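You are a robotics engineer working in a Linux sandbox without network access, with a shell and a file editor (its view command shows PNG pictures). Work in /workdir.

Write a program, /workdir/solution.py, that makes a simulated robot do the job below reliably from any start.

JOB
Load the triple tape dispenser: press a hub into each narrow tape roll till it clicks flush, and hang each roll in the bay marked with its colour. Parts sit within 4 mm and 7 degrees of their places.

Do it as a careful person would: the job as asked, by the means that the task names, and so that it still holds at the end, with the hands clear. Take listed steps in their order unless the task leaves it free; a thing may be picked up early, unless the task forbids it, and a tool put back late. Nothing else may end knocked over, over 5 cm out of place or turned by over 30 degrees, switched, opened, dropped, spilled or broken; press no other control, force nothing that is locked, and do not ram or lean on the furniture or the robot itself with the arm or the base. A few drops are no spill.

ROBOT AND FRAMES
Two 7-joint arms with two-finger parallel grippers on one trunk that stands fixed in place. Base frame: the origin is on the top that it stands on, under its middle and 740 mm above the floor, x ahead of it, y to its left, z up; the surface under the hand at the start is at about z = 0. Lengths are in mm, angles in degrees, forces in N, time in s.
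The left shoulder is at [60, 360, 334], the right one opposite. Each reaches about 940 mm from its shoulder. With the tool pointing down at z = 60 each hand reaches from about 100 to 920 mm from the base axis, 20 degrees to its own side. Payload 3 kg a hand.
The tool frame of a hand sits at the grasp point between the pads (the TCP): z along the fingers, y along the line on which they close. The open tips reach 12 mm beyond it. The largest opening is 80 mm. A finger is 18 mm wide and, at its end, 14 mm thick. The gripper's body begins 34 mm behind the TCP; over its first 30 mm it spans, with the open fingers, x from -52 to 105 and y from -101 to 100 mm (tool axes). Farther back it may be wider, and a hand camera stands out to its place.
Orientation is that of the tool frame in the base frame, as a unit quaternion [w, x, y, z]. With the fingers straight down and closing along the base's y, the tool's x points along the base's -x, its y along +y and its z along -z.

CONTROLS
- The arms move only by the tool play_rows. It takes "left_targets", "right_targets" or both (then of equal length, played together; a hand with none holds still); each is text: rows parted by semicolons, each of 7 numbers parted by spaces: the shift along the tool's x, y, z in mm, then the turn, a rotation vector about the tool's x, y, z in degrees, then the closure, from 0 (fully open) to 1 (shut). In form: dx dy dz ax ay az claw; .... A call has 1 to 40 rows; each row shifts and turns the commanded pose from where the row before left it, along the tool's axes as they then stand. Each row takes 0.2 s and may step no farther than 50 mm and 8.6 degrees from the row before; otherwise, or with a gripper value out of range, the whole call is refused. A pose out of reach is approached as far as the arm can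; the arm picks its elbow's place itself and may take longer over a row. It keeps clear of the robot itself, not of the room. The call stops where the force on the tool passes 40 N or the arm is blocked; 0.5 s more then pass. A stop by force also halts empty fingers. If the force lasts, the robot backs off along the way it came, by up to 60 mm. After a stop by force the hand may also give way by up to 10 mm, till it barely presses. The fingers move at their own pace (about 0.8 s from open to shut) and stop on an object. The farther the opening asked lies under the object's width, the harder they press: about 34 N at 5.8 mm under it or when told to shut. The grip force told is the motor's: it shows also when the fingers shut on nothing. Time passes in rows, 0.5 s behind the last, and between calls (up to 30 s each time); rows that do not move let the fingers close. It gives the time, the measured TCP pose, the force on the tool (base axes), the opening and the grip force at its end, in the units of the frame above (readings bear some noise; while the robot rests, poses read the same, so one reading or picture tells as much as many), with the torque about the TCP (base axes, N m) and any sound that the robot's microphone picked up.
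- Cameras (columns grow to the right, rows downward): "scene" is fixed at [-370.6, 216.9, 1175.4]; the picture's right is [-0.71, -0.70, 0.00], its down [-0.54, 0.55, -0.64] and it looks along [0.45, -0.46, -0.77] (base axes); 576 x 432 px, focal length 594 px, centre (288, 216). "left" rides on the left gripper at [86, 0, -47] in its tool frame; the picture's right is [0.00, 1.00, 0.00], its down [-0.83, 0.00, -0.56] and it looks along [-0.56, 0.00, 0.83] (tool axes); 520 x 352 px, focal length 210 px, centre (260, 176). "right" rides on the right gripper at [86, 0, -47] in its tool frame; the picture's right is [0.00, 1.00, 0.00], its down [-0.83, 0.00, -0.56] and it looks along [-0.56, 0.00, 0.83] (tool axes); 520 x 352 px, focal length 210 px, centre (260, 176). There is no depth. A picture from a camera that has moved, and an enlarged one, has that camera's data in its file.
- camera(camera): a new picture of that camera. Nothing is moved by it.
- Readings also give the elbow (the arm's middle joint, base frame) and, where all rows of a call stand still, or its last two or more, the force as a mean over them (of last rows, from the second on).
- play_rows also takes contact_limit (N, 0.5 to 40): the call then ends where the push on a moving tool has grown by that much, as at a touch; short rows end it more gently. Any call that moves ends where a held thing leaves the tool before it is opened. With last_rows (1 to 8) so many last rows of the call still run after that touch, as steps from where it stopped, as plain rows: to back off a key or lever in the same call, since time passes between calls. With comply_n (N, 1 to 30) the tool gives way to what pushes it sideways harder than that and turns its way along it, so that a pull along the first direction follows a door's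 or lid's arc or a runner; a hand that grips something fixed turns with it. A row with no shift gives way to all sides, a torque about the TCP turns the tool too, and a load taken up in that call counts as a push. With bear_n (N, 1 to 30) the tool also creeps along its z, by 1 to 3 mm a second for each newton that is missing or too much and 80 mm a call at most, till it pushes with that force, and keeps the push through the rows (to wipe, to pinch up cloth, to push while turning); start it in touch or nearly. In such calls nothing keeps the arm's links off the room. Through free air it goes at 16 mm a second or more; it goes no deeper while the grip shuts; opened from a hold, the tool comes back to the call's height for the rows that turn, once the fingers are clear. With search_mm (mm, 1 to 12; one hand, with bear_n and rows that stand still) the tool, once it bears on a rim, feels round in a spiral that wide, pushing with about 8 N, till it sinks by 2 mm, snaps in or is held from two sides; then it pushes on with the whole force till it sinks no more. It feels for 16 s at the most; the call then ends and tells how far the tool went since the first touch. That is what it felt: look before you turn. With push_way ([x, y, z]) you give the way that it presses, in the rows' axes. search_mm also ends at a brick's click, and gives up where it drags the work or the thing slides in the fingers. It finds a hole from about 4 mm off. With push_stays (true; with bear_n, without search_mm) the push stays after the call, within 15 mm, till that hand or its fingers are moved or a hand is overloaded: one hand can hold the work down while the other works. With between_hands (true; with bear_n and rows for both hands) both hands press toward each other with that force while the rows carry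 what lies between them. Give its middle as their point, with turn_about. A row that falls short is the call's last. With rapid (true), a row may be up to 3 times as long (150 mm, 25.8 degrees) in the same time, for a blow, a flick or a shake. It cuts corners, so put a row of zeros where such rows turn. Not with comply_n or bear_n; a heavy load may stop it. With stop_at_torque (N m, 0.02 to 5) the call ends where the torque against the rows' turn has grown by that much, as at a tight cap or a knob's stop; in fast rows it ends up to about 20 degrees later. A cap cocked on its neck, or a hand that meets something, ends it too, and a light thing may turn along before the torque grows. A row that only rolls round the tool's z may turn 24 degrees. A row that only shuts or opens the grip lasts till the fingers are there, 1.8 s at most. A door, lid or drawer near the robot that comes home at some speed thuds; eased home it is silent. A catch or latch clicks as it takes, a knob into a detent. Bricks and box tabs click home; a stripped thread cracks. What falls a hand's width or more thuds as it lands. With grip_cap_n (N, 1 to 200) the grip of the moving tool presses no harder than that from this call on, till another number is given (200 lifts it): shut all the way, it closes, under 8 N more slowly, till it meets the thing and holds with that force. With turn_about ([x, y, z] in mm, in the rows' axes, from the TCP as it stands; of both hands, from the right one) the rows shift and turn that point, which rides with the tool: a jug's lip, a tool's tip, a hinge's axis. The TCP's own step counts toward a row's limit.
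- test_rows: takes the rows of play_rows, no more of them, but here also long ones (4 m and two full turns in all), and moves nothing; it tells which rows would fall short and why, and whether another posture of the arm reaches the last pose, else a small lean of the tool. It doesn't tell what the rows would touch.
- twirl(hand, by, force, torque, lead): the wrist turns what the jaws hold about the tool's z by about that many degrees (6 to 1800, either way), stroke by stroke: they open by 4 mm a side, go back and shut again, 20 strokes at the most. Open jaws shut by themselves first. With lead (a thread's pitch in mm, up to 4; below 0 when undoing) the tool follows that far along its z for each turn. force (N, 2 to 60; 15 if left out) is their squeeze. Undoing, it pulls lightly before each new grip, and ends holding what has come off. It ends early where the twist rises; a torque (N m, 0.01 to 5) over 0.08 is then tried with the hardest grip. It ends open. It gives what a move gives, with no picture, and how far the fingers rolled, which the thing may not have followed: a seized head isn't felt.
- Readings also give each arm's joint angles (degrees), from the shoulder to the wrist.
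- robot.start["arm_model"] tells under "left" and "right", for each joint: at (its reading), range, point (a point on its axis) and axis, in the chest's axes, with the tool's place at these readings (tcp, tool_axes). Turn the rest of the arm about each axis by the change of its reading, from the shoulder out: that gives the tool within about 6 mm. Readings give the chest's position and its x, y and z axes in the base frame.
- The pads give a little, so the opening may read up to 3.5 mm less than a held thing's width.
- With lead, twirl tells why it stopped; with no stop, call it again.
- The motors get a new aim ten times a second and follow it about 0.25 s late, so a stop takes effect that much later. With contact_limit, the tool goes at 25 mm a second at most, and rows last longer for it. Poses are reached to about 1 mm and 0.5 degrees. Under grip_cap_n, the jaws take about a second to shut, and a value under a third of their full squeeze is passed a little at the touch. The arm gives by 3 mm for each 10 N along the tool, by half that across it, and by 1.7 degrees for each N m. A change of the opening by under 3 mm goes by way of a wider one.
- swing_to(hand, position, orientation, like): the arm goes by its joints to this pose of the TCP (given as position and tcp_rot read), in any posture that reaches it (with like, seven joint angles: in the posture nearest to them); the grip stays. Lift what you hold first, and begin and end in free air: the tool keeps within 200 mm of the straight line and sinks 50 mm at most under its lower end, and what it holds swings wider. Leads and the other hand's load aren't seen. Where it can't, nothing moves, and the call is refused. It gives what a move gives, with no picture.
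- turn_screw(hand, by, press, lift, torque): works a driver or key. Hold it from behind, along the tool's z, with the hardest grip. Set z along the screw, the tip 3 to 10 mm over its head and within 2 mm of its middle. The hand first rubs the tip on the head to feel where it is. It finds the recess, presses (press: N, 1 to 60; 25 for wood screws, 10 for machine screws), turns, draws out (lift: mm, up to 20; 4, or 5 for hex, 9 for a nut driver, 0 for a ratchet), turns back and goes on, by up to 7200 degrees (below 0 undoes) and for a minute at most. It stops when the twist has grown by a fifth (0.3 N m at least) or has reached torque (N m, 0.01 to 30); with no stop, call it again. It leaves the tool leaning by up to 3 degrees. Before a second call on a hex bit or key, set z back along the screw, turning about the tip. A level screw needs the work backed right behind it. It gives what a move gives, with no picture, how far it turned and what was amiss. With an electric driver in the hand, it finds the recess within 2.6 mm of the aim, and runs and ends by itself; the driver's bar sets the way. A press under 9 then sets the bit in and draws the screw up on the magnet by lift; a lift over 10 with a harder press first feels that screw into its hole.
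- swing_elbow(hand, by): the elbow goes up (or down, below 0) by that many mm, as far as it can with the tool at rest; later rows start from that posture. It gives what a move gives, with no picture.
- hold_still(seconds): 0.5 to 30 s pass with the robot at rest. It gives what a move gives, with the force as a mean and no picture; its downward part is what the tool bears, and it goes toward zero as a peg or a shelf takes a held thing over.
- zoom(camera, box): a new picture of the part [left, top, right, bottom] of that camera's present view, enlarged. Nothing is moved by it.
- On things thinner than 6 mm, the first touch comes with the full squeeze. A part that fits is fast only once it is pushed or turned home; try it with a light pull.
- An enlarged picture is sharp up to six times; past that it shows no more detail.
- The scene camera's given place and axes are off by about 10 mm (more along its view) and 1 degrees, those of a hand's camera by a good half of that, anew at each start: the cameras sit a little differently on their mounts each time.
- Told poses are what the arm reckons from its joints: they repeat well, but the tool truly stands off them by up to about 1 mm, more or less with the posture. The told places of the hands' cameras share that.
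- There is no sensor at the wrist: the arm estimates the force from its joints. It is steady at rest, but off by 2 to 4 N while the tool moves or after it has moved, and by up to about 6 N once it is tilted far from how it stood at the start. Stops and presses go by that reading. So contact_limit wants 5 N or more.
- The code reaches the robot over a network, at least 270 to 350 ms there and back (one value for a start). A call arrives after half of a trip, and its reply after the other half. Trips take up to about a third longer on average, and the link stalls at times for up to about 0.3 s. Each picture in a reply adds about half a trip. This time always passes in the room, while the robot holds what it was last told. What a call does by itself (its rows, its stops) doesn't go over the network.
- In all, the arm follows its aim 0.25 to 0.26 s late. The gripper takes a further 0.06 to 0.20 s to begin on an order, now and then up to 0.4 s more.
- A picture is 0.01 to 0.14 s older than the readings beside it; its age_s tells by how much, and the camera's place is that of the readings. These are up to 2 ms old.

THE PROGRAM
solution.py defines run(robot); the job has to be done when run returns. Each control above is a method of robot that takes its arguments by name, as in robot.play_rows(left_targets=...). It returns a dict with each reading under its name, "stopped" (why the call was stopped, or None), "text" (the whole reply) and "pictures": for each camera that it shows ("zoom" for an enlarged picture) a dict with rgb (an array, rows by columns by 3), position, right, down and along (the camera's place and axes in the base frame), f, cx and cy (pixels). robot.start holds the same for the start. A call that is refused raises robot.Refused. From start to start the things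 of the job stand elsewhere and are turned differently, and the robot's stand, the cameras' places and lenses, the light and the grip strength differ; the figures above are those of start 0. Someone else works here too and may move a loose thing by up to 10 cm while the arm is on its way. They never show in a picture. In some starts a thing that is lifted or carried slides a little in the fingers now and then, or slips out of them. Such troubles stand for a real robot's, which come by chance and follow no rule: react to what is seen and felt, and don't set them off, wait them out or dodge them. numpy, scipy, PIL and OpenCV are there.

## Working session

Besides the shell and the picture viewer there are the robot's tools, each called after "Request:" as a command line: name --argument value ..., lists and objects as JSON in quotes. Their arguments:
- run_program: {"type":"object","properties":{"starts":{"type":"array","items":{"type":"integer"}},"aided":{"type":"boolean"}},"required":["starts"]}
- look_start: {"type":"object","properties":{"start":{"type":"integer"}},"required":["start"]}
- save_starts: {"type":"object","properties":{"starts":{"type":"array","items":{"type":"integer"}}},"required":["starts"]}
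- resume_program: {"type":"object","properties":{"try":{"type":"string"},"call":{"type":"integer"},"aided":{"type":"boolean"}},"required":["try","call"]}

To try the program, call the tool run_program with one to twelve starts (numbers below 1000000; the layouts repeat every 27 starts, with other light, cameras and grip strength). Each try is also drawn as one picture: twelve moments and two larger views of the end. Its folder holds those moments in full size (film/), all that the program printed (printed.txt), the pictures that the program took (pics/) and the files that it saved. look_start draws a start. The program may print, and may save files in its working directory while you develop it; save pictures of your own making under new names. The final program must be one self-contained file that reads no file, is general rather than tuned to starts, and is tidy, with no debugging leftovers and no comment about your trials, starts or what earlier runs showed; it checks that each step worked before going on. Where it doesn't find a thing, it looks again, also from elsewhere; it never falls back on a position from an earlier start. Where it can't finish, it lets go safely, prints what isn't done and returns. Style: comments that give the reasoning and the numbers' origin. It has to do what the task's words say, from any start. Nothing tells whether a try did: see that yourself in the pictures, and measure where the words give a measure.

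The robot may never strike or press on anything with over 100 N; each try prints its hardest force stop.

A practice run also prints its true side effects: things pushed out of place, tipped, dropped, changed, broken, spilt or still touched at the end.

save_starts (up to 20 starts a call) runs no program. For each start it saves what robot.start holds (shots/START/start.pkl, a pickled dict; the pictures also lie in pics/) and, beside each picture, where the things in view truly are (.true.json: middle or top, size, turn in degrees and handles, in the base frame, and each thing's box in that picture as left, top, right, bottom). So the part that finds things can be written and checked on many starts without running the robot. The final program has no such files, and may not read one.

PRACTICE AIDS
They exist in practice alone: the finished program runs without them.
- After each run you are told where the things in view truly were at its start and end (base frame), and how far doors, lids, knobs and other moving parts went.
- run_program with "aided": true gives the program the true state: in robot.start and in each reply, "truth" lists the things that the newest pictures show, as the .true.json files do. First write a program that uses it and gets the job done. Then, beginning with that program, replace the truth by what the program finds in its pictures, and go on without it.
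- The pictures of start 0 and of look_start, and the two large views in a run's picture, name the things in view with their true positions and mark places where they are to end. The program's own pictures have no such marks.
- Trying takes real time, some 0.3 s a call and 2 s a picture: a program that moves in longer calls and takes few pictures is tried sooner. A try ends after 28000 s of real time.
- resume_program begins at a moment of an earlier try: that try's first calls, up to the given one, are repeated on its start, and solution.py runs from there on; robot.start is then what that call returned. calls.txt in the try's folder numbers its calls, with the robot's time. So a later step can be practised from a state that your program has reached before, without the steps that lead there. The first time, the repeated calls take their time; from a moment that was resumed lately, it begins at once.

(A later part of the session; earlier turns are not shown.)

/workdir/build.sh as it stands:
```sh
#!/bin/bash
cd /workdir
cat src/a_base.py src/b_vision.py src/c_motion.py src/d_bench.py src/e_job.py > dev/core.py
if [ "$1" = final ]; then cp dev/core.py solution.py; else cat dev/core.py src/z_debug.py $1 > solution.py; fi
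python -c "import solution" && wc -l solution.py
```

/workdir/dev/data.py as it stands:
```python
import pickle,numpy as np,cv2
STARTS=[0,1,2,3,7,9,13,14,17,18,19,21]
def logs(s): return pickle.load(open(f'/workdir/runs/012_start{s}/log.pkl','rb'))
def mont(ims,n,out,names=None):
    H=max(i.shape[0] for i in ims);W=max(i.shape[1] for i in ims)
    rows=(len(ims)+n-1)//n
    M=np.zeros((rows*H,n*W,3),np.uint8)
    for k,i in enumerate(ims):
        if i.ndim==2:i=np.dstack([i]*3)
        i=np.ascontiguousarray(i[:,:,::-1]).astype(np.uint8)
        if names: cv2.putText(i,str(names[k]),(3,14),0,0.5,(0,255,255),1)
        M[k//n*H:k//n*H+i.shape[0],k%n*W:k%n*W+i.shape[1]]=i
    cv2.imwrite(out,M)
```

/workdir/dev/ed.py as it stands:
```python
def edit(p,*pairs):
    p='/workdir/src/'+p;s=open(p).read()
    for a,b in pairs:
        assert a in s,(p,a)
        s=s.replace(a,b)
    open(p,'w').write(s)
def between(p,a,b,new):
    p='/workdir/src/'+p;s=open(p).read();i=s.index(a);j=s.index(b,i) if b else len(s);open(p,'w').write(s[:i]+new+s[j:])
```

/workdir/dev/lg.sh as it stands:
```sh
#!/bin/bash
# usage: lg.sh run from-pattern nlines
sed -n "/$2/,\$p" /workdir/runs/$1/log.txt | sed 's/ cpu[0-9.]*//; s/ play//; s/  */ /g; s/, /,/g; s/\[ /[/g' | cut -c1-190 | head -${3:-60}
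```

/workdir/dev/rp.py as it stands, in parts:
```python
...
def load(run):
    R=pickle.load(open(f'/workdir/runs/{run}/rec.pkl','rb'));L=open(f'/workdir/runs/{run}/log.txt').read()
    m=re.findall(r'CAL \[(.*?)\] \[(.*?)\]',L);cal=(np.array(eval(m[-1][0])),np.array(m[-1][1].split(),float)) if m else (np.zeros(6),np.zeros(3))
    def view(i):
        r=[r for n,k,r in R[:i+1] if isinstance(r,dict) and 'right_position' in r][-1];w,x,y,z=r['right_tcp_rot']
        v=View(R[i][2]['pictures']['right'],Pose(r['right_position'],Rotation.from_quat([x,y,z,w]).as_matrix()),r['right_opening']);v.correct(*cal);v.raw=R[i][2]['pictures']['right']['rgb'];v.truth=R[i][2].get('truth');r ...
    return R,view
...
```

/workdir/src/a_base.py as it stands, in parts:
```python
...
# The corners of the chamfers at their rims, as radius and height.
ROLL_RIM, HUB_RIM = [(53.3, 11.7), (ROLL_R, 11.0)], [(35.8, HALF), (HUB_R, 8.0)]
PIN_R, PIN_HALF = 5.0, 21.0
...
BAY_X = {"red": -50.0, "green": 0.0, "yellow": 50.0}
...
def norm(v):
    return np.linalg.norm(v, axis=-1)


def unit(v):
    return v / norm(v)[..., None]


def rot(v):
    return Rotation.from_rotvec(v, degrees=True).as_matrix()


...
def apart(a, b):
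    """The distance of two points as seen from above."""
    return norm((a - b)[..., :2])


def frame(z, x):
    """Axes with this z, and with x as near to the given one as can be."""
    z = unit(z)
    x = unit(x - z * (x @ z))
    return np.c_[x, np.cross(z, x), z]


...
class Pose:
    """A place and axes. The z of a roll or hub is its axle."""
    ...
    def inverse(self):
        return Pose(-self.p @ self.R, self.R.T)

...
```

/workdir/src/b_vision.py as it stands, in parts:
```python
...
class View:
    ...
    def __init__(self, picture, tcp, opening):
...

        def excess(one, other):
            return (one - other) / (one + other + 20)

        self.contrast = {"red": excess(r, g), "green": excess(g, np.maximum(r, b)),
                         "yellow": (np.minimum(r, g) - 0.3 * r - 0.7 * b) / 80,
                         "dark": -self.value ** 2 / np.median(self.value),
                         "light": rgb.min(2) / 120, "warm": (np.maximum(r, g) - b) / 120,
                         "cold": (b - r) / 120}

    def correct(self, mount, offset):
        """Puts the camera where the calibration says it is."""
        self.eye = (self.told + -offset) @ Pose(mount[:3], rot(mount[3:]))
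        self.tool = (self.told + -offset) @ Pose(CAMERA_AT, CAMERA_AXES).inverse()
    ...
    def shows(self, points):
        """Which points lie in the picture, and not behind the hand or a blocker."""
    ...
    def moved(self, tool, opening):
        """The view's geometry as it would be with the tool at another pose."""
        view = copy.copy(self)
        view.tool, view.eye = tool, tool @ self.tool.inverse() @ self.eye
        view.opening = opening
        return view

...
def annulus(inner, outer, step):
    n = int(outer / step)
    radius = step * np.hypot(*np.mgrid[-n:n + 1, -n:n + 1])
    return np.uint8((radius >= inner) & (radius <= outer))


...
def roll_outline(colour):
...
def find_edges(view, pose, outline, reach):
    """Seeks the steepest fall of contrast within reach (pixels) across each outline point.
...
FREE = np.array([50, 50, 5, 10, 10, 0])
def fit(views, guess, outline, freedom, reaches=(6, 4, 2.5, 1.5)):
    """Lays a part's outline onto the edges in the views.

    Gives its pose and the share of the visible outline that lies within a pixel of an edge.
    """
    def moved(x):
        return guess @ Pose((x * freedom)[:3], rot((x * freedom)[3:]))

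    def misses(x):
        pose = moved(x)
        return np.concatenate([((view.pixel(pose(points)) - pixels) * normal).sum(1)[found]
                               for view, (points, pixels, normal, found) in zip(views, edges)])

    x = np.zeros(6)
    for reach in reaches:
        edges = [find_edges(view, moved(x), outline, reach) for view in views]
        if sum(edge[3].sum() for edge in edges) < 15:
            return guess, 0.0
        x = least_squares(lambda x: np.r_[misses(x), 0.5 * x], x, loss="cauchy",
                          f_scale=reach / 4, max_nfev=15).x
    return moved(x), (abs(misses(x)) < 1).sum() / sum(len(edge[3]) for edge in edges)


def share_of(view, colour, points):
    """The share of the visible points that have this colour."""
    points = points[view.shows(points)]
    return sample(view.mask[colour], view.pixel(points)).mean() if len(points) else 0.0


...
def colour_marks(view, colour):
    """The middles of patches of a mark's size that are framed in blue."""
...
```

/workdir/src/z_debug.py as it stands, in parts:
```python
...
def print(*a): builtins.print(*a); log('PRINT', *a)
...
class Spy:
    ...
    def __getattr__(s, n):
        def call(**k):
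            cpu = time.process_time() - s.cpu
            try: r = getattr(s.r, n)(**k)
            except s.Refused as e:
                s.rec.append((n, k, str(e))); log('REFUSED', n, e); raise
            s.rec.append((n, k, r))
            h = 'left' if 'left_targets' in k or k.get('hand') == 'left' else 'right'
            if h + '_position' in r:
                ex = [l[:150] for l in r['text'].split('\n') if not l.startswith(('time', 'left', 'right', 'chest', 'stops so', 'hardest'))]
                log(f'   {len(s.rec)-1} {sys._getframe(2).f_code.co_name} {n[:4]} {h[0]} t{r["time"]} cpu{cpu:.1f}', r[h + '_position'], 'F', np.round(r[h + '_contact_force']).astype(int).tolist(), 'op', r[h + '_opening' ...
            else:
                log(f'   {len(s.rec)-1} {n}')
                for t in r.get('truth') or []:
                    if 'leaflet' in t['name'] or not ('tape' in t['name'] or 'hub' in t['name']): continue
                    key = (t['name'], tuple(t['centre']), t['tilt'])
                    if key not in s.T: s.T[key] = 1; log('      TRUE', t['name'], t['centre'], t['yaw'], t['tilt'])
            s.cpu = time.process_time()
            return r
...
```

```bash
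cd /workdir && sed -i "s/'stops so', 'hardest'))/'stops so', 'hardest', 'head'))/" src/z_debug.py && python - <<'EOF'
import sys;sys.path.insert(0,'dev')
from rp import *
R,view=load('021_start30')
print(R[0][2]['text'][:900])
print(R[0][2]['arm_model']['right']['point'])
ims=[np.clip((view(i).raw/255)**.75*290,0,255) for i in (248,250,256)]
for i in (248,250,252,254,256):
    v=view(i);print(i,{c:list(colour_marks(v,c)) for c in BAY_X})
R,view=load('021_start32')
ims+=[np.clip((view(i).raw/255)**.75*290,0,255) for i in (243,245,248)]
mont(ims,3,'/tmp/a.png',[248,250,256,243,245,248])
EOF
```

```text
time: 0.0
left_position: [601.7, 305.1, 300.7]
left_tcp_rot: [0.0, 0.0, 1.0, 0.0]
left_contact_force: [0.0, 0.0, 0.0]
left_torque: [0.0, 0.0, 0.0]
left_opening: 80.1
left_grasp_force: 0.0
left_joint angles: [1.9, 1.3, 3.9, 121.8, -0.1, 56.9, 5.9]
left_elbow: [148.8, 351.0, 648.0]
right_position: [694.5, -359.9, 300.0]
right_tcp_rot: [0.0, 0.0, 1.0, 0.0]
right_contact_force: [0.0, 0.0, 0.0]
right_torque: [0.0, 0.0, 0.0]
right_opening: 80.1
right_grasp_force: 0.1
right_joint angles: [-0.3, 16.4, 0.4, 101.5, -0.1, 62.1, 0.1]
right_elbow: [229.1, -359.9, 614.1]
chest position: [0.1, 0.0, 334.0]
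chest axes: [[1.0, 0.0, 0.0], [0.0, 1.0, 0.0], [0.0, 0.0, 1.0]]
head pan, tilt: [-13.2, 68.8]
[[60.0, -360.0, 0.0], [60.0, -360.0, 0.0], [149.4, -360.5, 303.1], [228.5, -360.4, 279.8], [606.5, -360.0, 173.1], [606.5, -360.0, 173.1], [694.5, -359.9, 66.1]]
248 {'red': [array([287.1, -10.9,   0. ])], 'green': [array([282.8,  38.9,   0. ])], 'yellow': []}
250 {'red': [], 'green': [], 'yellow': []}
252 {'red': [array([288.4, -10.5,   0. ])], 'green': [array([283.4,  38.9,   0. ])], 'yellow': []}
254 {'red': [], 'green': [], 'yellow': [array([501.9,  72.1,   0. ])]}
256 {'red': [array([286.9, -10.3,   0. ])], 'green': [array([282.2,  39.5,   0. ])], 'yellow': []}
```

View /tmp/a.png

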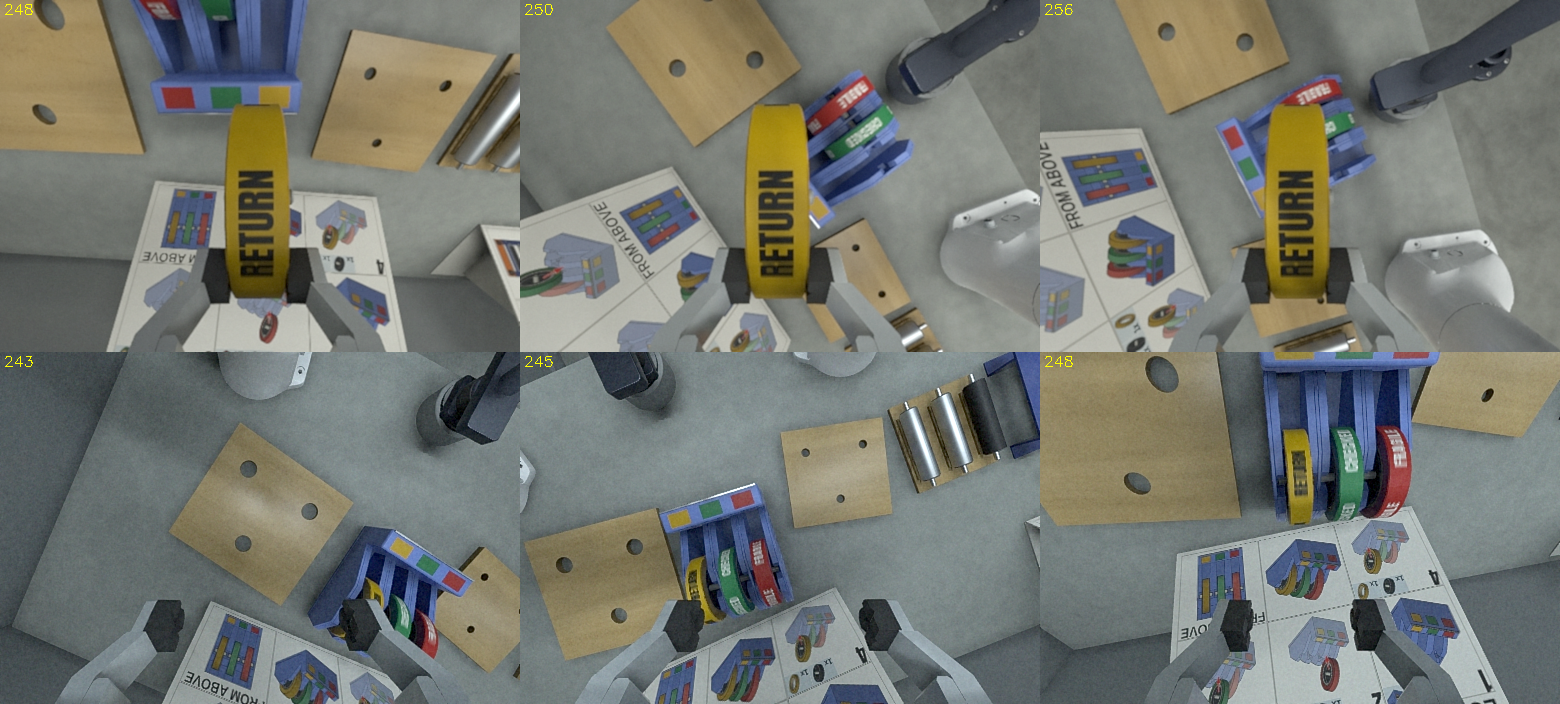

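```bash
cd /workdir && dev/lg.sh 021_start29 '^   246 ' 75 | grep -v "go r\|swin\|TRUE tape hub" | sed "s/\['hardest.*//" | cut -c1-150; python - <<'EOF'
import sys;sys.path.insert(0,'dev')
from rp import *
R,view=load('021_start29')
cams=[i for i,(n,k,r) in enumerate(R) if n=='camera' and 254<i<280];print(cams)
mont([np.clip((view(i).raw/255)**.75*290,0,255) for i in cams[:6]],3,'/tmp/a.png',cams[:6])
EOF
```

```text
 246 camera
 fit grasp 2 outline [P[419.4 -269. 64.7]t89.3,0.79]
 fit grasp 2 outline [P[419.1 -268.8 66. ]t90.0,0.66]
 fit grasp 1 outline [P[419.3 -268.8 64.9]t89.6,0.80]
 248 feel r t478.6 [419.3,-269.4,116.6] F [1,0,1] op 49.8 q [10,-2,4,162,1,21,14] 
 249 jaws r t480.4 [419.5,-269.3,116.8] F [1,0,1] op 23.8 q [10,-2,4,162,1,21,14] 
< grasp green[419.1 -268.8 66. ]t90.0 = None grip P[0.1 0.3 50.8]t89.8
> hang green[419.1 -268.8 66. ]t90.0
 253 camera
 TRUE narrow green tape roll [255.0,22.0,220.0] 3.0 91
 255 camera
 TRUE narrow green tape roll [303.0,21.0,180.0] 3.0 91
> check_grip V
 fit check_grip 1 outline [P[301.5 19.9 183. ]t89.5,0.40]
PRINT Setback: the green roll does not sit in the hand as it should
> let_go
 256 g hold r t491.0 [304.2,20.0,230.6] F [-1,0,-1] op 23.8 q [59,-8,-2,144,0,43,54] 
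 259 feel r t499.0 [419.5,-268.9,117.1] F [1,-2,-2] op 23.8 q [16,-2,-2,161,2,21,13] 
 260 jaws r t500.3 [419.4,-269.0,117.1] F [1,-2,0] op 31.0 q [16,-2,-2,161,2,21,13] 
< let_go = None grip None
> survey [] 30
 263 jaws r t505.4 [360.2,-220.5,319.9] F [-1,-2,-1] op 79.9 q [22,-18,2,137,0,91,0] 
 264 camera
 TRUE narrow green tape roll [415.0,-267.0,66.0] 0.0 90
 266 camera
> gather {}
 fit hanging 2 outline [P[300.5 71.4 70.2]t89.9,0.76]
< gather = [the green roll] grip None
 269 camera
> gather {}
 fit hanging 3 outline [P[300.4 71.6 70. ]t90.0,0.83]
> search the green roll [V,V,V]
< search the green roll = None grip None
< gather = [the green roll] grip None
 272 camera
> gather {}
 fit hanging 4 outline [P[300.5 71.5 70. ]t89.9,0.81]
> search the green roll [V,V,V,V]
 fit search 2 outline [P[343.8 -261.9 47.5]t89.4,0.16]
 fit search 2 outline [P[422.9 -275.6 3.4]t43.8,0.10]
 fit search 3 outline [P[415.7 -271.9 64.7]t82.0,0.55]
< search the green roll = None grip None
< gather = [the green roll] grip None
 274 camera
> gather {}
 fit hanging 5 outline [P[300.4 71.7 69.8]t89.9,0.84]
> search the green roll [V,V,V,V,V]
 fit search 2 outline [P[343.8 -261.9 47.5]t89.4,0.16]
 fit search 2 outline [P[422.9 -275.6 3.4]t43.8,0.10]
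 fit search 3 outline [P[415.7 -271.9 64.7]t82.0,0.55]
< search the green roll = None grip None
< gather = [the green roll] grip None
 277 camera
> gather {}
 fit hanging 6 outline [P[300.4 71.7 69.8]t89.9,0.84]
[255, 264, 266, 269, 272, 274, 277, 279]
```

View /tmp/a.png

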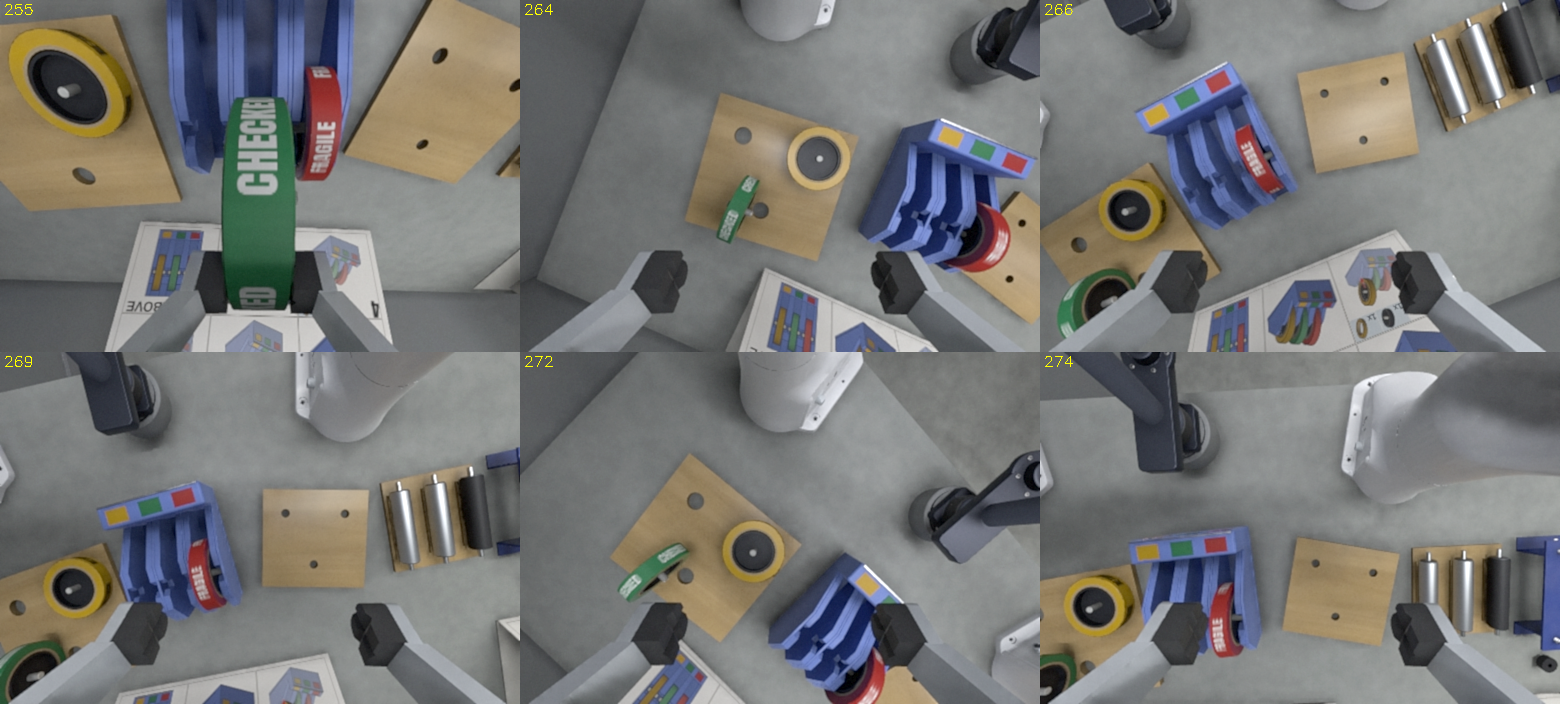

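```bash
cd /workdir && cat > dev/t_up.py <<'EOF'
"""fits of upright rolls from disturbed guesses, against the truth"""
import sys,glob,os;sys.path.insert(0,'/workdir/dev')
from rp import *
if not os.path.exists('/workdir/dev/up.pkl'):
    cases=[]
    for run in sorted(d.split('/')[-1] for d in glob.glob('/workdir/runs/021_*')):
        R,view=load(run)
        for i,(n,k,r) in enumerate(R):
            if n!='camera' or i<110:continue
            v=None
            for t in r['truth']:
                if 'narrow' in t['name'] and abs(t['tilt']-90)<2:
                    v=v or view(i);c=t['name'].split()[1];p=np.array(t['centre'])
                    if norm(v.eye.p-p)<270 and v.shows(p+40*Z) and unit(v.eye.p-p)[2]>0.5 and v.tool.tilt<35:
                        kind='held' if p[2]>100 else 'bay' if p[2]==70 else 'stand'
                        if kind=='bay' and (apart(v.tool.p,p)>20 or v.opening<28):continue
                        cases.append((run,i,c,kind,p,t['yaw']))
    pickle.dump(cases,open('/workdir/dev/up.pkl','wb'))
cases=pickle.load(open('/workdir/dev/up.pkl','rb'));rng=np.random.default_rng(0);E={};last=None
for run,i,c,kind,p,yaw in cases:
    if run!=last:R,view=load(run);last=run
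    v=view(i);T=Pose(p,frame(rot((yaw+90)*Z)[:,0],Z))
    if kind=='held':q,s=fit([v],T@Pose(rng.normal(0,[2.5,2.5,.3])),roll_outline(c),np.array([10,10,2,.5,.5,10]),(14,8,5,3,2))
    elif kind=='stand':q,s=fit([v],T@Pose(rng.normal(0,[1,3,1]),rot(rng.normal(0,1.5,3))),roll_outline(c),FREE)
    else:q,s=fit([v],T@Pose(rng.normal(0,[.5,1,1.5])),roll_outline(c),np.array([1,1,3,.5,.5,0]),(4,2.5,1.5))
    o=T.inverse()@q;E.setdefault((kind,c),[]).append([*o.p,o.tilt,s])
for k in sorted(E):
    e=np.array(E[k]);print(k,len(e),'mean',e[:,:4].mean(0),'max',abs(e[:,:4]).max(0),'support',np.percentile(100*e[:,4],[0,10,50]))
EOF
python dev/t_up.py; cd dev; python - <<'EOF'
from ed import *
edit('b_vision.py',('''                         "cold": (b - r) / 120}
''','''                         "cold": (b - r) / 120}
        for images, colour in itertools.product((self.mask, self.contrast), BAY_X):
            # Closing wipes out the print on the tape, whose edges would mislead the fits.
            images[colour] = cv2.morphologyEx(images[colour], cv2.MORPH_CLOSE, annulus(0, 4.3, 1))
'''),
('''    Gives its pose and the share of the visible outline that lies within a pixel of an edge.
''','''    Gives its pose, and the share of its visible outline within a pixel or 0.7 mm of an edge.
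'''))
between('b_vision.py','    x = np.zeros(6)\n    for reach','def share_of','''    def tamed(x):  # Cauchy's loss for the edges, so that false ones count for little
        miss = misses(x) / (reach / 4)
        return np.r_[np.sign(miss) * np.sqrt(np.log1p(miss ** 2)) * reach / 4, 0.3 * x]

    x, visible = np.zeros(6), 0
    for reach in reaches:
        edges = [find_edges(view, moved(x), outline, reach) for view in views]
        if sum(edge[3].sum() for edge in edges) < 15:
            return guess, 0.0
        # An outline that slides into hiding must not gain by it.
        visible = max(0.9 * visible, sum(len(edge[3]) for edge in edges))
        x = least_squares(tamed, x, max_nfev=15).x
    pixel = min(norm(view.eye.p - guess.p) / view.f for view in views)
    return moved(x), (abs(misses(x)) < max(1, 0.7 / pixel)).sum() / visible


''')
EOF
cd ..; ./build.sh; python dev/t_up.py
```

```text
('bay', 'green') 10 mean [ 0.1 -0.3 -0.   0.6] max [1.2 0.6 1.  1.2] support [68.2 70.9 73.9]
('bay', 'red') 12 mean [ 0.7 -0.  -0.3  1.1] max [2.6 1.7 1.9 3.3] support [59.1 63.3 68.2]
('bay', 'yellow') 11 mean [-0.1  0.3  0.1  0.7] max [1.6 2.2 2.8 3.5] support [85.  86.8 89.4]
('held', 'green') 32 mean [ 0.5 -0.   0.   0.7] max [1.9 2.  2.2 2. ] support [44.1 67.5 81.2]
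('held', 'red') 24 mean [ 0.5  0.1 -0.4  1.2] max [2.8 1.7 5.  6.1] support [50.8 79.5 84.2]
('held', 'yellow') 40 mean [-0.2 -0.3 -0.1  0.9] max [1.6 1.9 1.1 5.2] support [63.8 79.3 89.8]
('stand', 'green') 20 mean [-2.   0.3 -0.2  1. ] max [6.2 2.4 2.1 1.9] support [77.3 78.8 87.1]
('stand', 'red') 25 mean [-1.8  0.5 -0.2  1. ] max [4.5 2.8 2.1 2.8] support [59.1 79.9 90.9]
('stand', 'yellow') 27 mean [-1.7 -0.5 -0.1  0.5] max [5.7 2.8 2.5 3. ] support [ 87.5  94.1 100. ]
1609 solution.py
('bay', 'green') 10 mean [ 0.1 -0.4 -0.1  0.5] max [1.4 1.  0.9 0.7] support [69.7 73.8 80.6]
('bay', 'red') 12 mean [ 0.7 -0.  -0.1  0.9] max [2.5 1.6 1.1 2. ] support [57.6 62.3 68.7]
('bay', 'yellow') 11 mean [-0.1  0.3  0.1  0.6] max [1.5 2.1 2.8 3.2] support [81.2 85.3 89.7]
('held', 'green') 32 mean [ 0.4 -0.1 -0.   0.7] max [1.6 2.3 1.6 2.1] support [50.8 66.  84.9]
('held', 'red') 24 mean [ 0.4  0.1 -0.2  0.9] max [4.4 1.7 1.2 3.9] support [ 0.  80.8 87.3]
('held', 'yellow') 40 mean [-0.2 -0.2 -0.1  0.9] max [1.6 1.8 1.4 4.7] support [79.3 80.7 89.8]
('stand', 'green') 20 mean [-2.   0.3 -0.1  0.9] max [6.2 2.4 2.1 2. ] support [78.8 80.2 88.1]
('stand', 'red') 25 mean [-1.8  0.5 -0.3  1. ] max [4.8 2.9 2.2 2.7] support [59.1 80.4 90.3]
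('stand', 'yellow') 27 mean [-1.8 -0.5 -0.1  0.5] max [6.4 3.2 2.5 3. ] support [ 87.5  94.1 100. ]
```

```bash
cd /workdir && cat >> dev/t_up.py <<'EOF'
W.sort(key=lambda w:w[0]);mont([w[1] for w in W[:6]],3,'/tmp/a.png',[w[2] for w in W[:6]])
EOF
sed -i "s/E={};last=None/E={};last=None;W=[]/; s/^    o=T.inverse()@q;/    if s<.7:W.append((s,draw(v,q,roll_outline(c),k=2,w=120),f'{run[9:]} {i} {s:.2f}'))\n    o=T.inverse()@q;/" dev/t_up.py; sed -i 's/\[(53.3, 11.7), (ROLL_R, 11.0)\]/[(53.0, 11.7), (53.6, 11.1)]/' src/a_base.py; ./build.sh; python dev/t_up.py
```

```text
1609 solution.py
('bay', 'green') 10 mean [ 1.  -0.5 -0.1  0.5] max [2.4 0.9 1.1 0.8] support [66.7 74.8 79.8]
('bay', 'red') 12 mean [ 1.6 -0.2 -0.2  0.9] max [2.8 1.4 1.  1.9] support [57.6 63.4 67.4]
('bay', 'yellow') 11 mean [0.9 0.2 0.1 0.7] max [2.  1.8 2.5 3.3] support [81.8 82.4 87.9]
('held', 'green') 32 mean [ 0.7 -0.1 -0.   0.7] max [2.4 2.1 2.1 1.9] support [71.2 75.6 85. ]
('held', 'red') 24 mean [ 0.7  0.1 -0.2  0.9] max [4.4 1.2 1.2 3.8] support [ 0.  78.8 86.1]
('held', 'yellow') 40 mean [ 0.4 -0.2 -0.2  0.8] max [1.8 1.7 1.3 5.2] support [70.7 75.5 85.2]
('stand', 'green') 20 mean [-0.7  0.1  0.1  1.1] max [4.3 2.  2.2 1.9] support [74.2 78.5 87.5]
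('stand', 'red') 25 mean [-0.5  0.3 -0.2  1.1] max [3.2 3.6 2.  2.6] support [59.1 79.  86.2]
('stand', 'yellow') 27 mean [-0.6 -0.2 -0.1  0.6] max [3.  1.7 2.5 2.9] support [87.5 92.6 98.6]
```

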